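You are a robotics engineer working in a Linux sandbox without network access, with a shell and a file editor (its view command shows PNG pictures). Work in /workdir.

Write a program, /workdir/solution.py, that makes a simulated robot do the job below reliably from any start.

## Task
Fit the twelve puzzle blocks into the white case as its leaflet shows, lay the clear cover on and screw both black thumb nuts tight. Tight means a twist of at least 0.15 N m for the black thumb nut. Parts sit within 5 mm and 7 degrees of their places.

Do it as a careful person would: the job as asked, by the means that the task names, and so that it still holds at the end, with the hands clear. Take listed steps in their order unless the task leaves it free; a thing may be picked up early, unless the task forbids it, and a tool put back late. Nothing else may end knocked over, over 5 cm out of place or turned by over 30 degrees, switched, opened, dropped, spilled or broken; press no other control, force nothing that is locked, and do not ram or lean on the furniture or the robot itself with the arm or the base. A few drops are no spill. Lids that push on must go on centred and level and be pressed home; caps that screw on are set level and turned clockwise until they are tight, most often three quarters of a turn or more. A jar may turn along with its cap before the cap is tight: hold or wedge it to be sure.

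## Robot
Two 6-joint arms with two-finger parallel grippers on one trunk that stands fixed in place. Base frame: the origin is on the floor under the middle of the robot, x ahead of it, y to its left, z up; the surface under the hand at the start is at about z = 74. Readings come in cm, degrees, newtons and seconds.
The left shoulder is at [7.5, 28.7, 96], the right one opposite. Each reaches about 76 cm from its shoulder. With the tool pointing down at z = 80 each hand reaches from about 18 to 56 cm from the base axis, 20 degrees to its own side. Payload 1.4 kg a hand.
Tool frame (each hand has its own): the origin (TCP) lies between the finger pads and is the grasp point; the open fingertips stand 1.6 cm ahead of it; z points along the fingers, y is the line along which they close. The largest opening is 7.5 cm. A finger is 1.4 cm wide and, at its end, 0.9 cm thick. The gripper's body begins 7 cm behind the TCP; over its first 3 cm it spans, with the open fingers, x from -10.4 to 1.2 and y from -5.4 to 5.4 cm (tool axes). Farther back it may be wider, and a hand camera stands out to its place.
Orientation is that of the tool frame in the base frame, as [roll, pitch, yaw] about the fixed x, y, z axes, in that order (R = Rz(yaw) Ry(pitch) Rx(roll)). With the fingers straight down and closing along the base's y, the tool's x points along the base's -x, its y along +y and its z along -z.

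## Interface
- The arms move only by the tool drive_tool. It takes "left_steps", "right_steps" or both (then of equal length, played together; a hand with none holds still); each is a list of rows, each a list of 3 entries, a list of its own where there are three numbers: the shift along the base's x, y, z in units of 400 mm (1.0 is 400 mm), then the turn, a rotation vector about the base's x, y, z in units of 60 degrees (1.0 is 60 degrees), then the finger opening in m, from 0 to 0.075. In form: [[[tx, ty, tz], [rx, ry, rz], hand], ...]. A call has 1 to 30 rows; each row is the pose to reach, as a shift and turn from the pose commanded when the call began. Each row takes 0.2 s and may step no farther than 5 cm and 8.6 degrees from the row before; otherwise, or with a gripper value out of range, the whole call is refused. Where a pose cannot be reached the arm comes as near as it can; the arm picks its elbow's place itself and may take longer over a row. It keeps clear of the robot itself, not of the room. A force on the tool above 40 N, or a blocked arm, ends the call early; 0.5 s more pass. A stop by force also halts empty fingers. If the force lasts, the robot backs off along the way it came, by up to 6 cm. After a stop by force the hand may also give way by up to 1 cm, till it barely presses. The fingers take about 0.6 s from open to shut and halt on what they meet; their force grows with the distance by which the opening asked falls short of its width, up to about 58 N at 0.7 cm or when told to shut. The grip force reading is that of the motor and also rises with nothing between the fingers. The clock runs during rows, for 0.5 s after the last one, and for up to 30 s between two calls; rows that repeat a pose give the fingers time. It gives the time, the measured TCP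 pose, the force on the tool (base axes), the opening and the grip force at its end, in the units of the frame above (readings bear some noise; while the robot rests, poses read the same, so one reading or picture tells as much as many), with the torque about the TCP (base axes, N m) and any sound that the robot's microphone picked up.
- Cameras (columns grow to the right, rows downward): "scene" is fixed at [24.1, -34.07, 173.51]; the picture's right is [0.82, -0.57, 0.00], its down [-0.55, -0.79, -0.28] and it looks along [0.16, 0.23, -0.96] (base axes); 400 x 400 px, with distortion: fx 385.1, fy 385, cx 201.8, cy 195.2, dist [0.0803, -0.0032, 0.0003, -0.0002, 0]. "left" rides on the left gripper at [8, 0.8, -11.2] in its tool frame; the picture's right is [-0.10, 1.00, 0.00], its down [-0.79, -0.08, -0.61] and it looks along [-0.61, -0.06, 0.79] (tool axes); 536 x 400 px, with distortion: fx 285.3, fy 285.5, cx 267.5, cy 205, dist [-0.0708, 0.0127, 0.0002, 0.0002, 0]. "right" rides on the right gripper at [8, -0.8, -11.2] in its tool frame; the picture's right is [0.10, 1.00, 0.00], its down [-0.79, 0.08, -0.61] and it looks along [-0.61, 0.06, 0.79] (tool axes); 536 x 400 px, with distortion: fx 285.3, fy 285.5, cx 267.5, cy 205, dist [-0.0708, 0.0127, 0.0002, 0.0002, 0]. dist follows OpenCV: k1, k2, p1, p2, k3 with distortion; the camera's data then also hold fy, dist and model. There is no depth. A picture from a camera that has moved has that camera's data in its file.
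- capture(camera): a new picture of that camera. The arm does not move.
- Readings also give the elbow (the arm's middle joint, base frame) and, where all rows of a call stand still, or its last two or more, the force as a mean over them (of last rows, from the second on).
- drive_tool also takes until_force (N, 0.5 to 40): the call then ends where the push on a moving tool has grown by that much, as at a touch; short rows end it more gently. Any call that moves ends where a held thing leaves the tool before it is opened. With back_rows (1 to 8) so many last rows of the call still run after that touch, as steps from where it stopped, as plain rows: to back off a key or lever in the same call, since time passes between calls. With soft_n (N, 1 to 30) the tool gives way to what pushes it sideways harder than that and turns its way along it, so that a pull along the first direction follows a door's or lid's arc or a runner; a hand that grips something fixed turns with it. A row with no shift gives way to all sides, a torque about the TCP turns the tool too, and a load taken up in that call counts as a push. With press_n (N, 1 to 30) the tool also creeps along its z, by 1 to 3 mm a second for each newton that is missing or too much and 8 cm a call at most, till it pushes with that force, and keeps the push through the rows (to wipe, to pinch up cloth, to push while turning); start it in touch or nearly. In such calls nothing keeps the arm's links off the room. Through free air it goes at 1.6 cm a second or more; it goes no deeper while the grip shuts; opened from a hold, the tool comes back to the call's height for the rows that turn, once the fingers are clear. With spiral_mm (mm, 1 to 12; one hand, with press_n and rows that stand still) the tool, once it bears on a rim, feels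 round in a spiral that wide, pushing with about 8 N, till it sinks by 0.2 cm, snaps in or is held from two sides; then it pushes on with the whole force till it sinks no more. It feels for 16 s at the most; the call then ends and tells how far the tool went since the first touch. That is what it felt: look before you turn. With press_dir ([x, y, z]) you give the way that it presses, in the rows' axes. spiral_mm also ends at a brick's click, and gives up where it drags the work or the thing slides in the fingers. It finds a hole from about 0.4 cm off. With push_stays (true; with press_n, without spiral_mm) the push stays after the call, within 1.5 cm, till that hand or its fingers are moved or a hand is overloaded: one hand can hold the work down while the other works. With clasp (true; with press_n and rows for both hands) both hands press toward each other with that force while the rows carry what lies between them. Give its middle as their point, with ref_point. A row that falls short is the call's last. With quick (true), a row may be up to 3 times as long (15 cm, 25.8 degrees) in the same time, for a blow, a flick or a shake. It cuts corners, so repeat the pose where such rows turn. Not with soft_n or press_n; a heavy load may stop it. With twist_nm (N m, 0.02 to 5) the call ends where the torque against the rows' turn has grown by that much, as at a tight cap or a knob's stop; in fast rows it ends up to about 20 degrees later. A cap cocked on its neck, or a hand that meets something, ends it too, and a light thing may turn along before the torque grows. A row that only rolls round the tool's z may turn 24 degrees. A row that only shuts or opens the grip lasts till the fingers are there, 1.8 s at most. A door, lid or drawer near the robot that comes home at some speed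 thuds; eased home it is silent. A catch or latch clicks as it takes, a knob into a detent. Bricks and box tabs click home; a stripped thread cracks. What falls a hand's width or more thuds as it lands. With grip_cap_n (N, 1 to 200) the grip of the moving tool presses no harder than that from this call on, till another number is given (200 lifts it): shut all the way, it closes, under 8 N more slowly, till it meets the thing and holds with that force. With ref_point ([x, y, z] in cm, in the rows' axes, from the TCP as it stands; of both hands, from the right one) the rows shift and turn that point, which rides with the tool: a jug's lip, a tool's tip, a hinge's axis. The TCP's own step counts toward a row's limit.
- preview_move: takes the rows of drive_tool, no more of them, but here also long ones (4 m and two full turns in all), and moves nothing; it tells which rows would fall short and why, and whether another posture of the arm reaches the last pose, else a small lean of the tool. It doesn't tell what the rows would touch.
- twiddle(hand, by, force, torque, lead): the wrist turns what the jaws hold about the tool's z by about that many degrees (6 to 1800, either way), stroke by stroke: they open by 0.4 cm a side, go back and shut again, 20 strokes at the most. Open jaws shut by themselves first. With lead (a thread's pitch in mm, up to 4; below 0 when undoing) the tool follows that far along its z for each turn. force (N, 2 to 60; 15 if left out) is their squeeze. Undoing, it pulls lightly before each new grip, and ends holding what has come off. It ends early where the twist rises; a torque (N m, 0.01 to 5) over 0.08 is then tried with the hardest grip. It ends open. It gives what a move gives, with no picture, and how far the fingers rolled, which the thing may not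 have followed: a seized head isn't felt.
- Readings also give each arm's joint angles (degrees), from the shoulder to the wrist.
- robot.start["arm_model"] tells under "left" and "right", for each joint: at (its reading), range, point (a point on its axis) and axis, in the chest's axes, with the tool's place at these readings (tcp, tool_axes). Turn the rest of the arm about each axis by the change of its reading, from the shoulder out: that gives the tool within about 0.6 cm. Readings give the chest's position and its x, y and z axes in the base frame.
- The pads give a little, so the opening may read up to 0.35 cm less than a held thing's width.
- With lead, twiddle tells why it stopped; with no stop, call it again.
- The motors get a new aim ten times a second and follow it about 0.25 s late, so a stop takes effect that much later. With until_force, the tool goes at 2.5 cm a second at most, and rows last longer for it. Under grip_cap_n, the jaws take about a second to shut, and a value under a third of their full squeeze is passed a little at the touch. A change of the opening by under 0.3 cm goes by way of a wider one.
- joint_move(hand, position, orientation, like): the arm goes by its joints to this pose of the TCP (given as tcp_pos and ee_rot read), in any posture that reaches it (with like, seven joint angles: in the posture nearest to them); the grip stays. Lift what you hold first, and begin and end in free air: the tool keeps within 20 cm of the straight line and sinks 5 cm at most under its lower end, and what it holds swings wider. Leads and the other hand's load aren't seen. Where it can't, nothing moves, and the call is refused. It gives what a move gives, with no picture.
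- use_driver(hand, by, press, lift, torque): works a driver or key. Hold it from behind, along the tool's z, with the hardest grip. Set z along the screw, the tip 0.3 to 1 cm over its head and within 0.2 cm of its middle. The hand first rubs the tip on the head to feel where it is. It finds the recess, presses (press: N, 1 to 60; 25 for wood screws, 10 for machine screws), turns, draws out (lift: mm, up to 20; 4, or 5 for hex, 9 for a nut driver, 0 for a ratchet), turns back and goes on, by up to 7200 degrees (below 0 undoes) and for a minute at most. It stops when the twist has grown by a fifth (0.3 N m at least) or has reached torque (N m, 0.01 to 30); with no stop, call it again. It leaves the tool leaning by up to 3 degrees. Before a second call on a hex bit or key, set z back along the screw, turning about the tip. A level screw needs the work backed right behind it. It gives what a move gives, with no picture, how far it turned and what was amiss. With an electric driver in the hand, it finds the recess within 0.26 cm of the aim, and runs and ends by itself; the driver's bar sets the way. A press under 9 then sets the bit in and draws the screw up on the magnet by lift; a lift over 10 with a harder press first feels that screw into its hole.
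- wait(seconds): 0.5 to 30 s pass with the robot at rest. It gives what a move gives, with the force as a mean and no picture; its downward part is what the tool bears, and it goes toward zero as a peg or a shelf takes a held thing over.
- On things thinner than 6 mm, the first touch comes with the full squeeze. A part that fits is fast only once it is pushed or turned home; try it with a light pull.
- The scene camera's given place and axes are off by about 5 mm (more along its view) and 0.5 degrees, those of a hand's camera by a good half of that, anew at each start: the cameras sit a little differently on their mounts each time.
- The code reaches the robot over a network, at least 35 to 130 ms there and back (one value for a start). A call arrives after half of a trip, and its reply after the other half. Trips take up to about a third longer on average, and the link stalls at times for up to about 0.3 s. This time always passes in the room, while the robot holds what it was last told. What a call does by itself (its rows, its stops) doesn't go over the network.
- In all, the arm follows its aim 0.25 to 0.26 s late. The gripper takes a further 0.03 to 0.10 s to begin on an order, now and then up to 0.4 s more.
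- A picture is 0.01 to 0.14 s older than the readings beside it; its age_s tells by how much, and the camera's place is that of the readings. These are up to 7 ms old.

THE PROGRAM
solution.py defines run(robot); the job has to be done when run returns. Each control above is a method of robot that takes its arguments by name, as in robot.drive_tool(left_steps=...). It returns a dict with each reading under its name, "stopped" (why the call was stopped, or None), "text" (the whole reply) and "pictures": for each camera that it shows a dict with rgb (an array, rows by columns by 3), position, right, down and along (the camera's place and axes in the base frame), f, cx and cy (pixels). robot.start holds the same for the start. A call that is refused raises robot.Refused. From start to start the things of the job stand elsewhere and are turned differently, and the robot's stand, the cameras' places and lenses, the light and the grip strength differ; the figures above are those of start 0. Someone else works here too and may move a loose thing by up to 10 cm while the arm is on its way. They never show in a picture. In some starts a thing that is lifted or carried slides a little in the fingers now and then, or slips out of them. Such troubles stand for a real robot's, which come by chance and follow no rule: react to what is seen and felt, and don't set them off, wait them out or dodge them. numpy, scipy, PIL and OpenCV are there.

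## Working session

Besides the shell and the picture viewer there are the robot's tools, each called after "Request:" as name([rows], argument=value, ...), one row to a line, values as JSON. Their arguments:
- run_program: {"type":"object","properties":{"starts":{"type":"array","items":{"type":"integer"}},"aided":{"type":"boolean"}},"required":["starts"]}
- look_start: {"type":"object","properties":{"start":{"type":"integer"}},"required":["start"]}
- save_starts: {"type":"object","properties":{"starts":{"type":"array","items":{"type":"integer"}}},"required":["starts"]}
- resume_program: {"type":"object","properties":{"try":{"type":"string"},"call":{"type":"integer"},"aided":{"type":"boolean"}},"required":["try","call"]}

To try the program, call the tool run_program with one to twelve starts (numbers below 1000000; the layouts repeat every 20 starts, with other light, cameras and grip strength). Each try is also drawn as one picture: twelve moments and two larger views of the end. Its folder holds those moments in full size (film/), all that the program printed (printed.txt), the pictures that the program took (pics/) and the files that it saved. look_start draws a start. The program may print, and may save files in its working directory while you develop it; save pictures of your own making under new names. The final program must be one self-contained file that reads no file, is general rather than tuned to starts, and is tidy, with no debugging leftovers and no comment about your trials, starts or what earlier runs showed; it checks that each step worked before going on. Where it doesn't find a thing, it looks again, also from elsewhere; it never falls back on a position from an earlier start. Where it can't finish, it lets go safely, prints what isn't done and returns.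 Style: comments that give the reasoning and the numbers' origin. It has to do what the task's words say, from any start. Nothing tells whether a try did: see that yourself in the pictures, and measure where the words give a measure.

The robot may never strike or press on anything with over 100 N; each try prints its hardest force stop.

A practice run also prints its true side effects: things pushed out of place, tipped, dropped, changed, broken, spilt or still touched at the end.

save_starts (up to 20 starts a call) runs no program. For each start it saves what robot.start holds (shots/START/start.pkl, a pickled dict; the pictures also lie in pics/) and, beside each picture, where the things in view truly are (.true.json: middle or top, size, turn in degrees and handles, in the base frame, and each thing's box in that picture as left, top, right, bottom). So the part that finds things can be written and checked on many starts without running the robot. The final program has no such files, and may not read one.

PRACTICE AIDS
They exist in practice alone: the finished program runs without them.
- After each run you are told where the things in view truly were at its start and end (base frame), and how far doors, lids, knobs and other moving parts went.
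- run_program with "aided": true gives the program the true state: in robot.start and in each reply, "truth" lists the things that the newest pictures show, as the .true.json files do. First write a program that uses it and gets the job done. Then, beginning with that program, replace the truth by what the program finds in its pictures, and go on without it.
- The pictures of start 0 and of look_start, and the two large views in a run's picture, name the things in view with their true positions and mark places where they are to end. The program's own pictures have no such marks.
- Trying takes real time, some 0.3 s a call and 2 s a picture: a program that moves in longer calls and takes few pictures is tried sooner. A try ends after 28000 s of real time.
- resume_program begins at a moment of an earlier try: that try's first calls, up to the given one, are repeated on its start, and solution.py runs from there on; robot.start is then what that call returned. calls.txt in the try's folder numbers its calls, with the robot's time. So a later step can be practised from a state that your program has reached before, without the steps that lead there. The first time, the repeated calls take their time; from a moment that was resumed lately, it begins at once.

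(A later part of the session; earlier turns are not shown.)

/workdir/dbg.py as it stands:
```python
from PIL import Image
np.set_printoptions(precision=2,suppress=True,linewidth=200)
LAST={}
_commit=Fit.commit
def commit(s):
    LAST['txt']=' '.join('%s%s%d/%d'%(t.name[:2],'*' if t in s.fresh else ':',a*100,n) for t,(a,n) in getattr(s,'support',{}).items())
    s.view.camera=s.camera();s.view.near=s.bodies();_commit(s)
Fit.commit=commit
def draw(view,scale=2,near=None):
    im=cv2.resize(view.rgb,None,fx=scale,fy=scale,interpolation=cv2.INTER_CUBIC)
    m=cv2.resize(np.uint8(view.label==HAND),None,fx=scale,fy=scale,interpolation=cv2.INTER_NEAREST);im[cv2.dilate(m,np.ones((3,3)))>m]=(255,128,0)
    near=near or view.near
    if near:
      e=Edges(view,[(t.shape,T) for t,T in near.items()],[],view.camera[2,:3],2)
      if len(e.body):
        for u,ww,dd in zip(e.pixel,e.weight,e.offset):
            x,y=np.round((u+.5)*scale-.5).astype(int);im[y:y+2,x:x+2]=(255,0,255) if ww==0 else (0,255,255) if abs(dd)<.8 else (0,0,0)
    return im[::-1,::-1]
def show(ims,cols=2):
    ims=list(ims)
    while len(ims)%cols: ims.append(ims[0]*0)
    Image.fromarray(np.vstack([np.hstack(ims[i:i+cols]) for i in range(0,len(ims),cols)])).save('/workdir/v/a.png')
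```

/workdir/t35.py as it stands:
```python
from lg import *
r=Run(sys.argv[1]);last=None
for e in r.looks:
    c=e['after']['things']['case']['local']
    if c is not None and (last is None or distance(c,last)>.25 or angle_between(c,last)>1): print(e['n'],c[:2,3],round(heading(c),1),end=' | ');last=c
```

```bash
cd /workdir; cat runs/027_start53/printed.txt; tail -30 runs/027_start53/calls.txt | cut -c1-260; python3 t35.py 027_53 | tail -30; cat lg.py
```

```text
Held up, as the right arm did not get there (stopped in row 11 (right hand): the held thing left the tool; the commanded pose is now the measured one).
sim 1663 real 2149 cpu 248 pics 270
787 1607.9 s drive_tool
788 1609.3 s drive_tool
789 1614.1 s drive_tool
790 1615.2 s drive_tool
791 1616.3 s drive_tool
792 1621.2 s drive_tool
793 1621.3 s capture
794 1623.0 s drive_tool
795 1624.4 s drive_tool
796 1629.7 s drive_tool
797 1630.7 s drive_tool
798 1631.7 s drive_tool
799 1636.5 s drive_tool
800 1636.7 s capture
801 1638.4 s drive_tool
802 1639.9 s drive_tool
803 1642.6 s drive_tool
804 1643.8 s drive_tool
805 1644.8 s drive_tool
806 1647.2 s drive_tool
807 1647.3 s capture
808 1650.4 s drive_tool
809 1651.8 s drive_tool
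810 1653.0 s drive_tool
811 1654.0 s drive_tool
812 1655.0 s drive_tool
813 1656.1 s drive_tool
814 1656.2 s capture
815 1658.8 s drive_tool
816 1663.1 s drive_tool
3 [41.02  9.4 ] -89.5 | 10 [40.93  9.64] -89.2 | 24 [41.06  9.41] -89.4 | 43 [41.44  9.27] -89.7 | 106 [41.47  9.02] -90.1 | 205 [41.47  9.31] -90.3 | 221 [41.55  9.09] -91.5 | 224 [41.51  8.9 ] -92.8 | 230 [41.31  8.69] -94.1 | 231 [41.47  8.55] -95.3 | 266 [41.71  8.48] -96.3 | 269 [40.77  8.94] -103.9 | """Offline access to a run's log."""
import sys,pickle,glob,json,os
from PIL import Image
for f in sorted(glob.glob('/workdir/s/?_*.py')): exec(compile(open(f).read(),f,'exec'))
exec(open('/workdir/dbg.py').read())
class Run:
    def __init__(s,name):
        s.dir=sorted(glob.glob('/workdir/runs/%s_start%s*'%tuple(name.split('_'))),key=len)[0];s.log=pickle.load(open(s.dir+'/log.pkl','rb'))
        s.calls=[e for e in s.log if e['kind']=='call'];s.looks=[e for e in s.log if e['kind']=='look']
        s.files=[f for f in sorted(glob.glob(s.dir+'/pics/*.png'),key=lambda f:int(os.path.basename(f).split('_')[0])) if not os.path.basename(f).startswith('000')]
        s.caps=[e for e in s.calls if e['name']=='capture']
    def picture(s,n):
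        p=dict(list(s.caps[n-1]['o']['pictures'].values())[0]);p['rgb']=np.array(Image.open(s.files[n-1]).convert('RGB'));return p
    def world(s,snap):
        arms=[]
        for d in snap['arms']:
            a=Arm.__new__(Arm);a.__dict__.update({k:(v.copy() if hasattr(v,'copy') else v) for k,v in d.items()});arms.append(a)
        w=World(arms);w.leaflet=snap['leaflet'];w.bench=snap.get('bench')
        if snap['P'] is not None: w.P=snap['P'].astype(float)
        for n,d in snap['things'].items():
            w.things[n].__dict__.update(d);w.things[n].holder={None:None,'left':arms[0],'right':arms[1]}[d['holder']]
        return w
    def look(s,n,which='before',k=-1):
        e=[e for e in s.looks if e['n']==n][k];w=s.world(e[which]);a=w.arms[e['side']=='right']
        a.opening=e['opening'];v=View(s.picture(n),a);v.hide_hand();v.n=n;return w,v,e
    def overlay(s,n,scale=2):
        w,v,e=s.look(n,'after');f=Fit(w,v);v.camera=f.camera();v.near=f.bodies();im=np.ascontiguousarray(draw(v,scale))
        cv2.putText(im,str(n),(4,16),0,.55,(255,255,0),2);return im
    def crop(s,n,scale=2,half=(130,110)):
        w,v,e=s.look(n,'after');im=s.overlay(n,scale);u=(v.size-v.project(apply(inverse(v.arm.mount),np.array([0,0,2.5]))))*scale
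        h=np.array(half)*scale;im=np.pad(im,((500,500),(500,500),(0,0)));x,y=(u+500).astype(int);im=np.ascontiguousarray(im[y-int(h[1]):y+int(h[1]),x-int(h[0]):x+int(h[0])])
        cv2.putText(im,str(n),(4,16),0,.55,(255,255,0),2);return im
```

```bash
cd /workdir; cat s/d_world.py
```

```text
# ------------------------------------------------------------------------ what is known, and how well

class Thing:
    def __init__(self, name, shape, slot):
        self.name, self.shape, self.slot = name, shape, slot
        self.local = None       # pose in the base frame or, while it is held, in the tool frame
        self.holder = None
        self.sure = False       # it was where expected in the last picture that should show it
        self.flat = True        # known to lie level on what carries it
        self.fallen = False     # it may have toppled, and has yet to be examined
        self.in_case = False

    @property
    def pose(self):
        return self.holder.pose @ self.local if self.holder else self.local

    @property
    def toppled(self):
        return isinstance(self.shape, Block) and lean(self.pose) > 60


class World:
    """Kalman filter over the errors of both arms and the poses of all things."""

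    def __init__(self, arms):
        self.arms = arms
        shapes = {**BLOCKS, 'case': CASE, 'cover': COVER, 'first nut': NUT, 'second nut': NUT}
        n = len(Arm.SPREAD)
        for i, arm in enumerate(arms):
            arm.slot = slice(i * n, (i + 1) * n)
        self.things = {name: Thing(name, shape, slice(2 * n + 6 * i, 2 * n + 6 * i + 6))
                       for i, (name, shape) in enumerate(shapes.items())}
        self.case, self.cover = self.things['case'], self.things['cover']
        self.nuts = [thing for thing in self.things.values() if thing.shape is NUT]
        self.leaflet = self.bench = None
        self.P = np.diag(np.concatenate([Arm.SPREAD] * 2 + [np.zeros(6)] * len(shapes)) ** 2)

    def known(self):
        return [thing for thing in self.things.values() if thing.local is not None]

    def fixtures(self):
        if self.bench is None:
            return []
        leaning = pose(ry(LEAFLET_LEAN), 0)
        return [(LEAFLET, self.leaflet @ leaning), (NEXT_LEAFLET, self.bench @ leaning),
                (ROOM, self.bench)]

    def solids(self, without):
        """(shape, pose) of all that lies on the bench, but for some things."""
        return [(shape, thing.local) for thing in self.known() if thing not in without and not thing.holder
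                for shape in ([COVER, COVER_PLATE] if thing.shape is COVER else [thing.shape])]

    def resting(self, thing, T):
        """A pose, raised or lowered till the thing rests on what is under it by more than 3 mm."""
        points = apply(T, np.vstack([footprint(thing.shape), thing.shape.corners]))
        ground = np.full(len(points), TABLE)
        for shape, place in self.solids([thing]):
            if distance(place, T) < shape.radius + 11 * (thing is self.cover) + 6 and lean(place) < 30:
                local, (low, high) = apply(inverse(place), points)[:, None], shape.boxes.swapaxes(0, 1)
                over = ((local > low + 0.3) & (local < high - 0.3))[..., :2].all(2)
                ground = np.maximum(ground, (over * (place[2, 3] + high[:, 2])).max(1))
        return shifted(T, (ground - points[:, 2]).max() * UP)

    def change(self, x):
        for arm in self.arms:
            arm.errors += x[arm.slot]
        for thing in self.known():
            thing.local = nudged(thing.local, x[thing.slot])

    def reset(self, thing, local, shift, turn, flat=True):
        """Starts a thing afresh at a pose that is good to about that shift and turn."""
        thing.local, thing.flat = local, flat
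        self.P[thing.slot], self.P[:, thing.slot] = 0, 0
        self.disturb(thing, shift, turn)

    def refind(self, thing, local):
        """Starts a thing afresh where a search has found it. Fallen or at the case, it may lean."""
        if thing.holder:
            self.reset(thing, local, 0.2, 5, flat=False)
        elif thing is self.case:
            for other in self.loose():
                if other.in_case:
                    other.local = local @ inverse(thing.local) @ other.local
            thing.local = local
            self.disturb(thing, 3, 15)
        elif self.near_case(local[:3, 3]) or not thing.flat:
            self.reset(thing, local, 0.7, 10, flat=False)
            thing.fallen = isinstance(thing.shape, Block)
        else:
            self.reset(thing, local, 3, 15)

    def let_fall(self, thing, T):
        """Starts a thing afresh that has left the hand's control near a pose."""
        thing.holder, thing.sure, thing.fallen = None, False, True
        thing.in_case = self.near_case(T[:3, 3], 0)
        self.reset(thing, self.resting(thing, level(*T[:3, 3], heading(T))), 3, 20, flat=False)

    def put_in_case(self, thing, height, shift, turn, flat=False):
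        """Starts a thing afresh, level at a height in the case, whose errors it then shares."""
        place = level(*thing.pose[:2, 3], TABLE + height, heading(thing.pose))
        thing.holder, thing.in_case = None, True
        self.reset(thing, place, 0, 0, flat)
        link = self.carried(thing)
        self.P[thing.slot] = link @ self.P[self.case.slot]
        self.P[:, thing.slot] = self.P[:, self.case.slot] @ link.T
        self.disturb(thing, shift, turn)

    def screwed(self, nut, depth):
        """A nut has been turned by as much as takes it that far down, if it has followed."""
        nut.local = shifted(nut.local, -depth * UP)
        self.P[nut.slot, nut.slot][2, 2] += depth ** 2

    def carried(self, thing):
        """How a twist of the case moves a thing in it."""
        link = np.eye(6)
        link[:3, 3:] = np.cross((thing.local - self.case.local)[:3, 3], np.eye(3))
        return link

    def freedom(self, thing):
        """The ways in which a thing can move, as columns of twists over the whole state."""
        G = np.zeros((len(self.P), 6))
        G[thing.slot] = np.eye(6)
        if thing is self.case:
            for other in self.known():
                if other.in_case and not other.holder:
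                    G[other.slot] = self.carried(other)
        return G * ([1, 1, 0, 0, 0, not thing.shape.is_round] if thing.flat else 1)

    def disturb(self, thing, shift, turn):
        G = self.freedom(thing) * np.repeat([shift, np.radians(turn)], 3)
        self.P += G @ G.T

    def arm_moved(self, arm, q):
        """What the arm's error model misses stays the same only over some 15 degrees of travel."""
        kept = 0.9 * np.exp(-np.linalg.norm(q - arm.q_seen) / 15)
        arm.q_seen = q
        rest = slice(arm.slot.stop - 6, arm.slot.stop)
        arm.errors[-6:] *= kept
        self.P[rest] *= kept
        self.P[:, rest] *= kept
        self.P[rest, rest] += np.diag((1 - kept ** 2) * Arm.SPREAD[-6:] ** 2)

    def take_survey(self, views):
        """First goes by the things' patches of colour alone, which is good to a few pixels.

        Edges are far better, but with the arms still unknown they would be taken for one another.
        """
        for view in views:
            self.arm_moved(view.arm, view.q)
            fit = Fit(self, view)
            fit.take_finds(self.search(view, fit), rough=True)
            fit.commit()
        self.P *= 4
        for view in views:
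            self.observe(view)

    def observe(self, view):
        """Takes in a picture by its edges, and searches it for things that are not in their places."""
        arm = view.arm
        self.arm_moved(arm, view.q)
        fit = Fit(self, view)
        fit.follow_edges((8, 5, 3, 2))
        # When most things seem to have moved, it is the arm that is not where it was thought.
        missed = [thing for thing in fit.missed if thing.sure and not thing.holder]
        if len(missed) > max(1, len([thing for thing in fit.confirmed if not thing.holder])):
            self.P[arm.slot, arm.slot] += np.diag(0.3 * Arm.SPREAD) ** 2
            fit.confirmed, fit.missed, fit.x[:] = [], self.loose(), 0
            fit = self.try_finds(fit, self.search(view, fit), rough=True)
        found = self.search(view, fit)
        for thing in fit.missed:
            if thing.holder:
                found[thing] = self.search_in_hand(view, fit, thing)
        if found:
            fit = self.try_finds(fit, found)
        fit.commit()

    def try_finds(self, fit, found, rough=False):
        """The fit with those finds that the edges bear out."""
        P, before = self.P.copy(), {thing: (thing.local, thing.flat) for thing in self.things.values()}
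        while True:
            trial = Fit(self, fit.view)
            trial.x[:] = fit.x
            trial.take_finds(found, rough)
            trial.follow_edges((10, 7, 5, 3, 2))
            wrong = [thing for thing in trial.fresh if thing not in trial.confirmed]
            if not wrong:
                return trial
            self.P = P.copy()
            for thing, (local, flat) in before.items():
                thing.local, thing.flat = local, flat
            found = {thing: T for thing, T in found.items() if thing not in wrong}

    def loose(self):
        return [thing for thing in self.things.values() if not thing.holder]

    def near_case(self, point, beyond=3.0):
        return self.bench is not None and (
            np.abs(apply(inverse(self.case.local), point))[:2] < CASE.high[:2] + beyond).all()

    def within_bench(self, point):
        if self.bench is None:
            return 15 < point[0] < 85 and abs(point[1]) < 55
        x, y, _ = point - self.bench[:3, 3]
        return -38 < x < 17 and abs(y) < 40 and not (x > 1 and abs(point[1] - self.leaflet[1, 3]) < 20)

    def search(self, view, fit):
        """Looks all over a picture for unconfirmed things; gives a rough pose for each that is there."""
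        camera, best = fit.camera(), {}
        # A thing that is trusted to be elsewhere needs a clear match, and is not sought in the case.
        # So do the black ones, as dark corners of the room score up to 0.8.
        wanted = {thing: 0.81 if fit.trusts(thing) or thing.shape.colour == BLACK and not thing.in_case
                  else 0.55 if thing is self.case else 0.68
                  for thing in self.loose() if thing not in fit.confirmed
                  and not (fit.trusts(thing) and (thing.in_case or thing.shape.colour > BLUE))}
        for colour in {thing.shape.colour for thing in wanted}:
            likeness = fit.unexplained(colour)
            shapes = list(dict.fromkeys(thing.shape for thing in self.loose()
                                        if thing.shape.colour == colour and thing not in fit.confirmed))
            if colour == WHITE:
                hits = [match(view, camera, likeness, shapes, np.array([38, 0, TABLE]), 24, 0.4)]
            else:
                # Part of the handle would pass for a nut, so black patches count only whole.
                hits = [match(view, camera, likeness, shapes, np.r_[middle[:2], TABLE + height], 2, 0.2)
                        for middle, area in blobs(view, camera, likeness > 0, TABLE + 1, colour == BLACK)
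                        if 4 < area < 60 and self.within_bench(middle)
                        for height in ((0, FLOOR, BOSS) if self.near_case(middle) else (0,))]
            for score, shape, T in sorted(hits, key=lambda hit: -hit[0]):
                owners = [t for t in wanted if t.shape is shape and t not in best and score > wanted[t]]
                if owners and all(distance(other, T) > 2.3 for other in best.values()):
                    best[min(owners, key=lambda t: 6 if t.local is None else distance(t.local, T))] = T
        return best

    def search_fallen(self, thing, sights):
        """The pose at which a thing best fills its patches in some (view, camera, likeness), or None.

        It may lie on top of others or lean on them, and a block may have toppled.
        """
        shape = thing.shape

        def score(T, transform=np.asarray):
            return sum(view.cover(transform(likeness), shape, inverse(camera) @ T)
                       for view, camera, likeness in sights)

        def placed(T, sight):
            # Whatever height it rests at, it has to stay on the same line of sight.
            return self.resting(thing, shifted(T, sight * (self.resting(thing, T) - T)[2, 3] / sight[2]))

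        def refined(T, tries):
            def moved(twist):
                return self.resting(thing, nudged(T, twist))
            # An outline hardly shows a small lean, so each degree of it has to gain some pixels.
            return moved(climb(lambda twist: score(moved(twist)) - 300 * np.linalg.norm(twist[3:5]),
                               np.zeros(6), [0.3, 0.3, 0, 0.1, 0.1, 0.1], tries))

        starts = []
        for stance in [level(0, 0, 0, yaw) @ stance for stance in shape.stances for yaw in (0, 180)]:
            hits = [(match(view, camera, likeness, [shape], middle - 1.5 * UP, 2.5, 0.2, stance)[2], camera)
                    for view, camera, likeness in sights
                    for middle, area in blobs(view, camera, likeness > 0, TABLE + 1.5, False)
                    if 3 < area < 60 and np.linalg.norm(middle - thing.local[:3, 3]) < 14]
            # Upright, it is also tried leaning each way by 25 degrees.
            for tilt in [(0, 0), *circle(0.44, 4)] if stance[2, 2] == 1 else [(0, 0)]:
                poses = [placed(nudged(T, np.r_[0, 0, 0, tilt, 0]), (camera - T)[:3, 3]) for T, camera in hits]
                starts += sorted(poses, key=score)[-1:]
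        if not starts:
            return None
        better = [refined(T, 200) for T in sorted(starts, key=score)[-8:]]
        note('stances', [(round(lean(T)), round(score(T))) for T in sorted(better, key=score)])
        best = max((refined(T, 500) for T in sorted(better, key=score)[-3:]), key=score)
        note('fallen', thing.name, best[:3, 3], 'lean %.0f' % lean(best), best[:2, 2], score(best), score(best, np.abs))
        return best if score(best) > max(0.6 * score(best, np.abs), 300) else None

    @staticmethod
    def search_in_hand(view, fit, thing):
        """A rough pose for a thing that has slid or swung between the pads."""
        likeness, to_camera = fit.unexplained(thing.shape.colour), inverse(view.arm.mount)

        def slid(slide):
            x, z, swing, turn = slide
            turned = shifted(thing.local @ level(0, 0, 0, turn), -TIP * UP)
            return pose(ry(swing), (x, 0, z + TIP)) @ turned

        return slid(climb(lambda slide: view.cover(likeness, thing.shape, to_camera @ slid(slide)),
                          np.zeros(4), [0.5, 0.3, 15, 8], 800))


class Fit:
    """The update of the filter by one picture: x is the change to the state, found by iterating."""

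    def __init__(self, world, view):
        self.world, self.view, self.arm = world, view, view.arm
        self.x = np.zeros(len(world.P))
        self.confirmed, self.missed, self.fresh = [], [], []
        self.solution = None

    def tool(self, step=0):
        return self.arm.true_pose(self.view.q, self.arm.errors + self.x[self.arm.slot] + step)

    def camera(self):
        return self.tool() @ self.arm.mount

    def in_camera(self, thing, camera):
        frame = self.arm.mount if thing.holder else camera
        return inverse(frame) @ nudged(thing.local, self.x[thing.slot])

    def bodies(self):
        """The things that may be in the picture, and their poses in the camera's frame."""
        camera, near = self.camera(), {}
        for thing in self.world.known():
            if thing.holder in (None, self.arm):
                T = self.in_camera(thing, camera)
                room = T[2, 3] + 2 * thing.shape.radius + 3 * (thing.shape is COVER) * thing.shape.radius
                if abs(T[0, 3]) < 1.1 * room and abs(T[1, 3]) < 0.8 * room and T[2, 3] < 65:
                    near[thing] = T
        return near

    def solve(self, near, body, place, normal, offset, weight, scale):
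        """One Gauss-Newton step on offsets in the picture that are good to about scale pixels."""
        world, arm = self.world, self.arm
        tool = self.tool()
        camera = tool @ arm.mount
        g = self.view.gradients(place, normal) @ camera[:3, :3].T
        lever = place @ camera[:3, :3].T
        by_errors = np.array([gap(camera, self.tool(step) @ arm.mount) * 1e4
                              for step in np.eye(len(arm.errors)) * 1e-4]).T
        J = np.zeros((len(g), len(self.x)))
        J[:, arm.slot] = -np.c_[g, np.cross(lever, g)] @ by_errors
        for i, (thing, T) in enumerate(near.items()):
            own = body == i
            axes = tool[:3, :3] if thing.holder else np.eye(3)
            moment = np.cross(lever[own] - camera[:3, :3] @ T[:3, 3], g[own])
            J[own, thing.slot] = np.c_[g[own] @ axes, moment @ axes]
            if thing.holder:
                J[own, arm.slot] = 0
        # Any thing may have been bumped or have slid in the fingers. Each is first allowed a jump;
        # that allowance then shrinks to the jump that the edges really ask for, mostly to nothing.
        G = np.hstack([world.freedom(thing) * np.repeat([1, 1 / thing.shape.radius], 3)
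                       for thing in near])
        jump = np.full(len(near), 0.3)
        used = np.nonzero(J.any(0))[0]
        J, target, residual = J[:, used], offset + J @ self.x, offset
        for i in range(7):
            w = weight / (0.6 * scale) ** 2 / (1 + (residual / (scale * (0.8 if i < 2 else 0.4))) ** 2) ** 2
            H, spread = J.T @ (w[:, None] * J), np.repeat(jump ** 2, 6)
            P = world.P + (G * spread) @ G.T
            gain = np.linalg.inv(np.eye(len(used)) + H @ P[np.ix_(used, used)])
            pull = gain @ (J.T @ (w * target))
            self.x = P[:, used] @ pull
            residual = target - J @ self.x[used]
            jump = np.sqrt(0.01 ** 2 + ((spread * (pull @ G[used])).reshape(-1, 6) ** 2).sum(1) / 2)
        self.solution = P - P[:, used] @ gain @ H @ P[used]
        return residual

    def trusts(self, thing):
        return thing in self.confirmed or thing.sure and thing not in self.missed

    def unexplained(self, colour):
        """The likeness to a colour, with the trusted things of that colour blanked out."""
        likeness = self.view.likeness(colour)
        likeness[self.view.silhouette([apply(T, hull) for thing, T in self.bodies().items()
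                                       if thing.shape.colour == colour and self.trusts(thing)
                                       for hull in thing.shape.hulls], 3)] = 0
        return likeness

    def sight_of(self, thing):
        """(view, camera, likeness) for a thing, which others may hide or, by their colour, mimic."""
        likeness = self.view.likeness(thing.shape.colour)
        for other, T in self.bodies().items():
            if other is not thing and (other.sure or other.in_case):
                hulls = other.shape.hulls[other is self.world.case:]        # its floor hides nothing
                alike = other.shape.colour == thing.shape.colour
                over = self.view.silhouette([apply(T, hull) for hull in hulls], 2 * alike)
                likeness[over] = likeness[over].clip(0, not alike)
        return self.view, self.camera(), likeness

    def take_finds(self, found, rough=False):
        """Brings the state to where a search has found things. Rough: rather by moving the arm."""
        world, camera, again = self.world, self.camera(), {}
        for thing, T in found.items():
            if not thing.holder:
                like = -90 if thing.local is None else heading(thing.local)
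                turn = like - heading(T)
                T = T @ level(0, 0, 0, turn if thing.shape.is_round else
                              turn - wrap(turn, thing.shape.period))
                again[thing] = inverse(camera) @ T
            if not (rough and thing.local is not None and distance(T, thing.local) < 10
                    and angle_between(T, thing.local) < 30):
                self.fresh.append(thing)
                world.refind(thing, T)
                self.x[thing.slot] = 0
        if not rough or not again:
            return
        # The corners of each find are drawn to the pixels at which they were found.
        corners = [np.repeat(grid(*np.c_[t.shape.low, t.shape.high]).reshape(-1, 3), 2, 0) for t in again]
        goal = np.vstack([self.view.project(apply(T, c)) for T, c in zip(again.values(), corners)])
        body, normal = np.repeat(np.arange(len(again)), 16), np.tile(np.eye(2), (8 * len(again), 1))
        for scale in 80, 30, 15, 15:
            camera = self.camera()
            near = {thing: self.in_camera(thing, camera) for thing in again}
            place = np.vstack([apply(T, c) for T, c in zip(near.values(), corners)])
            offset = ((goal - self.view.project(place)) * normal).sum(1)
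            self.solve(near, body, place, normal, offset, np.full(len(body), (scale / 15) ** 2), scale)

    def follow_edges(self, reaches):
        """Fits all edges, seeking ever nearer, and sorts the things into confirmed and missed."""
        self.missed = []
        for reach in reaches:
            near = self.bodies()
            if not near:
                return
            camera = self.camera()
            edges = Edges(self.view, [(thing.shape, T) for thing, T in near.items()],
                          [(shape, inverse(camera) @ T) for shape, T in self.world.fixtures()[:2]],
                          camera[2, :3], reach)
            if not len(edges.body):
                return
            data = edges.body, edges.place, edges.normal, edges.offset
            residual = self.solve(near, *data, edges.weight, reach)
        good = (edges.weight > 0) & (np.abs(residual) < 1.5)
        self.confirmed = []
        note_support = self.support = {}
        for i, thing in enumerate(near):
            own = (edges.body == i) & edges.telling
            if own.sum() >= 10:
                note_support[thing] = good[own].mean(), own.sum()
                expected = thing not in self.fresh and (thing.sure or thing.holder or thing.in_case)
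                needed = 0.6 if expected or thing is self.world.case else 0.75
                # A toppled block turns its shaded faces up and its rounded edges to the camera.
                needed -= 0.2 * (expected and thing.toppled)
                (self.confirmed if good[own].mean() > needed else self.missed).append(thing)
        doubtful = [i for i, thing in enumerate(near) if thing not in self.confirmed]
        weight = edges.weight * ~np.isin(edges.body, doubtful)
        if weight.any():
            edges.offset[:] = residual
            self.solve(near, *data, weight, reach)
        else:
            self.x[:], self.solution = 0, None

    def commit(self):
        world = self.world
        if self.solution is not None:
            world.P = (self.solution + self.solution.T) / 2
            world.change(self.x)
        for thing in self.confirmed:
            thing.sure = True
        for thing in self.missed:
            thing.sure = False
        for thing in self.fresh:
            thing.in_case = (thing is not world.case and not thing.holder
                             and world.near_case(thing.local[:3, 3], 0))
```

```bash
cd /workdir; ls x; cat mkstate.py; cat x/full.py; ls -t x | head -5; cat s/b_shapes.py | sed -n 1,219p
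```

```text
drop.py
e1.py
e2.py
e3.py
e4.py
e5.py
e6.py
e7.py
e8.py
e9.py
full.py
state.py
stock.py
topple.py
"""mkstate.py RUN PIC -> x/state.py (restore(robot) gives the job as it was just before that look); prints the call to resume at."""
import sys,zlib,base64
from lg import *
r=Run(sys.argv[1]);n=int(sys.argv[2]);e=[e for e in r.looks if e['n']==n][0]
s=base64.b64encode(zlib.compress(pickle.dumps((e['before'],e['side'])))).decode()
open('x/state.py','w').write('''import zlib, base64
STATE = %r
def restore(robot):
    snap, side = pickle.loads(zlib.decompress(base64.b64decode(STATE)))
    job = Job(robot); w = job.world
    for arm, d in zip(job.arms, snap['arms']): arm.__dict__.update(d); arm.read(robot.start)
    w.P = snap['P'].astype(float); w.P += 1e-9 * np.diag(np.diag(w.P) > 0); w.leaflet, w.bench = snap['leaflet'], snap['bench']
    for n, d in snap['things'].items():
        w.things[n].__dict__.update(d); w.things[n].holder = {None: None, 'left': job.arms[0], 'right': job.arms[1]}[d['holder']]
    job.active = job.arms[side == 'right']; job.look(job.active)
    return job, job.active
'''%s)
print(os.path.basename(r.dir),'call',r.caps[n-1]['n'])
run = wrapped(run)
topple.py
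stock.py
drop.py
e9.py
e8.py
# -------------------------------------------------------------------------------------- shapes
# All sizes were measured in hand camera pictures. A shape's origin is the middle of its underside.

RED, YELLOW, GREEN, BLUE, WHITE, BLACK, GLASS, BENCH, HAND = range(9)
TINTS = np.array([[190, 50, 38], [200, 160, 30], [75, 145, 35], [35, 85, 165], [200, 197, 192],
                  [40, 40, 40], [130, 135, 110], [185, 168, 143]], float)

# The leaflet's view from above, far row first, and the order of its steps. The blocks go by their
# usual pentomino letters.
LAYOUT = ['IPPYYYYVVV',
          'IPPXYLLLLV',
          'IPXXXFZZLV',
          'ITWXFFFZUU',
          'ITWWNNFZZU',
          'TTTWWNNNUU']
ORDER = 'IPVYXLZFTUNW'
COLOURS = dict(I=RED, Y=RED, F=RED, U=RED, L=YELLOW, T=YELLOW, N=YELLOW,
               P=GREEN, Z=GREEN, W=GREEN, X=BLUE, V=BLUE)
CELL, BLOCK_HEIGHT = 1.6, 1.8
INSET = 0.075       # a block's edge shows this far inside its cells: half the play, and a bevel
CHAMFER = 0.22      # lead-in round a block's underside
FLOOR, WALL, BOSS, STUD_TOP = 0.54, 1.47, 2.45, 3.9     # heights in the case
STUD_X = 9.8
PLATE, HANDLE_TOP = 0.45, 2.22                           # heights on the cover
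NUT_RADIUS, NUT_WIDTH, NUT_HEIGHT = 1.27, 2.55, 1.55


def rectangle(x0, x1, y0, y1):
    return np.array([[x0, y0], [x1, y0], [x1, y1], [x0, y1]], float)


def circle(radius, n):
    angles = np.arange(n) * 2 * np.pi / n
    return radius * np.c_[np.cos(angles), np.sin(angles)]


def prism_edges(outline, bottom, top, colour, rim_only=False, bevel=0.0):
    """Edges of a prism with an anticlockwise outline (clockwise for a hole), and of a bevel under it.

    An edge is (start, end, the normals of its two faces, the ways across those faces), and a colour.
    """
    edges = []
    points = np.c_[outline, np.zeros(len(outline))]
    for a, b, c in zip(points, np.roll(points, -1, 0), np.roll(points, -2, 0)):
        along, onward = unit(b - a), unit(c - b)
        out = np.cross(along, UP)
        side = (top - bottom) * UP
        edges.append([a + top * UP, b + top * UP, UP, out, -out, -side])
        if not rim_only:
            under, across = (unit(out - UP), -bevel * (out + UP)) if bevel else (-UP, -out)
            edges.append([a + bottom * UP, b + bottom * UP, out, under, side, across])
            if bevel:
                foot = bottom * UP + across
                edges.append([a + foot + bevel * along, b + foot - bevel * along, under, -UP, -across, -out])
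            if onward @ out < 0:
                edges.append([b + bottom * UP, b + top * UP, out, np.cross(onward, UP),
                              -along, onward])
    return [(edge, colour) for edge in edges]


class Shape:
    """Boxes (low and high corner) that hide and hit other things, and edges to fit in pictures."""

    def __init__(self, colour, boxes, edges=(), period=360, is_round=False):
        self.colour, self.period, self.is_round = colour, period, is_round
        self.boxes = np.array(boxes, float)
        self.edges = np.array([edge for edge, _ in edges]).reshape(-1, 6, 3)
        self.edge_colours = np.array([colour for _, colour in edges])
        self.low, self.high = self.boxes[:, 0].min(0), self.boxes[:, 1].max(0)
        self.radius = np.linalg.norm(np.maximum(-self.low, self.high)[:2])
        if is_round:
            self.radius = self.high[0]
            self.hulls = [np.array([[*p, z] for p in circle(box[1, 0], 16) for z in box[:, 2]])
                          for box in self.boxes]
        else:
            self.hulls = [grid(*box.T).reshape(-1, 3) for box in self.boxes]
        self.corners = np.vstack(self.hulls)
        self.stances = [np.eye(4)]      # the ways in which it can lie on the bench

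    def distances(self, points):
        """How far points in the shape's own frame are from it; negative inside."""
        middle, half = self.boxes.mean(1), np.diff(self.boxes, axis=1)[:, 0] / 2
        beyond = np.abs(points[:, None] - middle) - half
        if self.is_round:
            beyond[..., 0] = np.linalg.norm(points[:, None, :2], axis=2) - half[:, 0]
            beyond[..., 1] = -np.inf
        return (np.linalg.norm(np.maximum(beyond, 0), axis=2) + np.minimum(beyond.max(2), 0)).min(1)


class Block(Shape):
    def __init__(self, letter):
        cells = np.array([[column - 4.5, 2.5 - row] for row, line in enumerate(LAYOUT)
                          for column, c in enumerate(line) if c == letter])
        middle = (cells.min(0) + cells.max(0)) / 2
        cells -= middle
        filled = {tuple(cell) for cell in cells}
        self.cells = cells * CELL
        self.home = level(*middle * CELL, FLOOR)        # its place in the case
        self.outline = self.walk_round(filled)
        self.sides = [(np.r_[cell * CELL + (CELL / 2 - 0.05) * out, 0], np.r_[out, 0])
                      for cell in cells for out in np.round(circle(1, 4))
                      if tuple(cell + out) not in filled]
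        spans = [(a, b) for a in cells for b in cells if (a <= b).all()
                 and ((cells >= a) & (cells <= b)).all(1).sum() == np.prod(b - a + 1)]
        largest = [(a, b) for a, b in spans
                   if sum((c <= a).all() and (d >= b).all() for c, d in spans) == 1]
        half = CELL / 2 - INSET
        boxes = [[[*(a * CELL - half), CHAMFER], [*(b * CELL + half), BLOCK_HEIGHT]]
                 for a, b in largest]
        period = (90 if filled == {(-y, x) for x, y in filled} else
                  180 if filled == {(-x, -y) for x, y in filled} else 360)
        colour = COLOURS[letter]
        super().__init__(colour, boxes,
                         prism_edges(self.outline, CHAMFER, BLOCK_HEIGHT, colour, bevel=CHAMFER), period)
        self.stances += self.stances_on_sides()
        # Overturned, a block with a mirror line looks and fits as it did before.
        if letter not in 'ITUVWX':
            self.stances.append(pose(rx(180), BLOCK_HEIGHT * UP))

    def stances_on_sides(self):
        """It can stand on those edges of its hull that have its weight low over them."""
        hull = cv2.convexHull(np.float32(self.outline))[:, 0]
        weight = np.r_[self.cells.mean(0), BLOCK_HEIGHT / 2]
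        for a, b in zip(hull, np.roll(hull, -1, 0)):
            R = rx(90) @ rz(-bearing(b - a))
            along, _, height = R @ (weight - [*a, 0])
            if 0 < along < np.linalg.norm(b - a) and height < 3:
                yield pose(R, height * UP - R @ weight)

    @staticmethod
    def walk_round(filled):
        ways = {}
        for x, y in filled:
            for dx, dy in (1, 0), (0, 1), (-1, 0), (0, -1):
                if (x + dx, y + dy) not in filled:
                    ways[x + (dx + dy) / 2, y + (dy - dx) / 2] = np.array([-dy, dx])
        point, last, outline = np.array(min(ways)), np.array([0, -1]), []
        for _ in ways:
            way = ways[tuple(point)]
            if (way != last).any():
                inward = np.array([-way[1] - last[1], way[0] + last[0]])
                outline.append(point * CELL + INSET * inward)
            point, last = point + way, way
        return np.array(outline)


def places_for(block):
    """The poses in the case at which a block fills its cells."""
    return [block.home @ level(0, 0, 0, yaw) for yaw in range(0, 360, block.period)]


def case_shape():
    x, y, inner_x, inner_y, bevel = 10.99, 5.55, 8.06, 4.89, 0.17
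    boxes = [[[-x, -y, 0], [x, y, FLOOR]]]
    edges = (prism_edges(rectangle(-x, x, -y, y), 0, WALL, WHITE, True)
             + prism_edges(rectangle(-inner_x, inner_x, -inner_y, inner_y)[::-1], 0, WALL - bevel,
                           WHITE, True))
    for s in -1, 1:
        boxes += [np.sort(np.array(box) * [s, s, 1], axis=0) for box in (
            [[-x, inner_y, 0], [x, y, WALL - bevel]], [[-x, inner_y + 2 * bevel, 0], [x, y, WALL]],
            [[inner_x, -y, 0], [x, y, WALL - bevel]], [[9.11, -3.97, 0], [10.77, 3.97, BOSS]],
            [[STUD_X - 0.3, -0.3, 0], [STUD_X + 0.3, 0.3, STUD_TOP]])]
        edges += prism_edges(s * rectangle(9.11, 10.77, -3.97, 3.97), 0, BOSS, WHITE, True)
    return Shape(WHITE, boxes, edges, 180)


BLOCKS = {letter: Block(letter) for letter in ORDER}
CASE = case_shape()
HANDLE_X, HANDLE_Y = 2.16, 0.67
# The cover's boxes hold only its handle, since the clear plate hides nothing.
COVER = Shape(BLACK, [[[-HANDLE_X, -HANDLE_Y, PLATE], [HANDLE_X, HANDLE_Y, HANDLE_TOP]]],
              prism_edges(rectangle(-HANDLE_X, HANDLE_X, -HANDLE_Y, HANDLE_Y), PLATE, HANDLE_TOP,
                          BLACK)
              + prism_edges(rectangle(-11, 11, -5.4, 5.4), 0.07, PLATE, GLASS), 180)
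COVER_PLATE = Shape(GLASS, [[[-11, -5.4, 0], [11, 5.4, PLATE]]])
NUT_DISC = 0.56     # the knurled disc stands on a narrower hub
NUT = Shape(BLACK, [[[-NUT_RADIUS, -NUT_RADIUS, NUT_DISC], [NUT_RADIUS, NUT_RADIUS, NUT_HEIGHT]]],
            prism_edges(circle(NUT_RADIUS, 24), NUT_DISC, NUT_HEIGHT, BLACK)
            + prism_edges(circle(0.32, 10)[::-1], 0, NUT_HEIGHT, BLACK, True), is_round=True)


def surface_points(shape):
    """Points along the edges of a shape, no more than 5 mm apart."""
    return np.vstack([np.linspace(a, b, int(np.linalg.norm(b - a) / 0.5) + 1, endpoint=False)
                      for a, b in shape.edges[:, :2]])


@functools.cache
def footprint(shape):
    """Points under 1 cm apart all over a shape's underside."""
    boxes = (COVER_PLATE if shape is COVER else shape).boxes
    return np.vstack([grid(*[np.linspace(a, b, int(b - a) + 2) for a, b in box.T[:2]], [0]).reshape(-1, 3)
                      for box in boxes])


# The leaflet is 42 cm wide and leans back by 18 degrees. It is given in that leaning frame, from
# the middle of its foot. Its left and right edges are taken to run on to the wall.
LEAFLET_LEAN = 18
LEAFLET = Shape(WHITE, [[[0, -21, 0], [14, 21, 36]]])
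# The bench's frame has its origin level with that foot, 35.5 cm left of the yellow tape: midway
# between the tape and the bench's left edge. The next job's leaflet and parts lie beyond the tape.
TAPE_Y = -35.5
NEXT_LEAFLET = Shape(WHITE, [[[1, -90, 0], [14, -38.5, 45]]])
ROOM = Shape(BENCH, [[[16, -99, 0], [30, 99, 99]], [[-45, 47, -9], [30, 60, 99]],    # wall, rack
                     [[-35, -99, 0], [16, -38.3, 1.8]], [[-35, -99, 0], [16, -44, 8]]])

# Cross sections of a finger from its tip up: tool z, x from, x to, thickness.
TIP = 1.6
FINGER = np.array([[TIP, -0.49, 0.57, 0.27], [0.54, -1.52, 0.57, 0.47], [-1.12, -2.61, 0.57, 0.75],
                   [-4.06, -4.54, 0.6, 1.97], [-5.2, -5.4, 0.6, 2.4], [-7.0, -6.7, 0.8, 2.4]])
PALM = np.array([[-9.0, -4.8, -11.0], [0.7, 4.8, -6.3]])


def finger_sections(opening):
    """Corners of the sections in the tool frame, by finger, section and corner."""
    return np.array([[[[x, s * (opening / 2 + y), z] for x in (x0, x1) for y in (0, thickness)]
                      for z, x0, x1, thickness in FINGER] for s in (-1, 1)])
```

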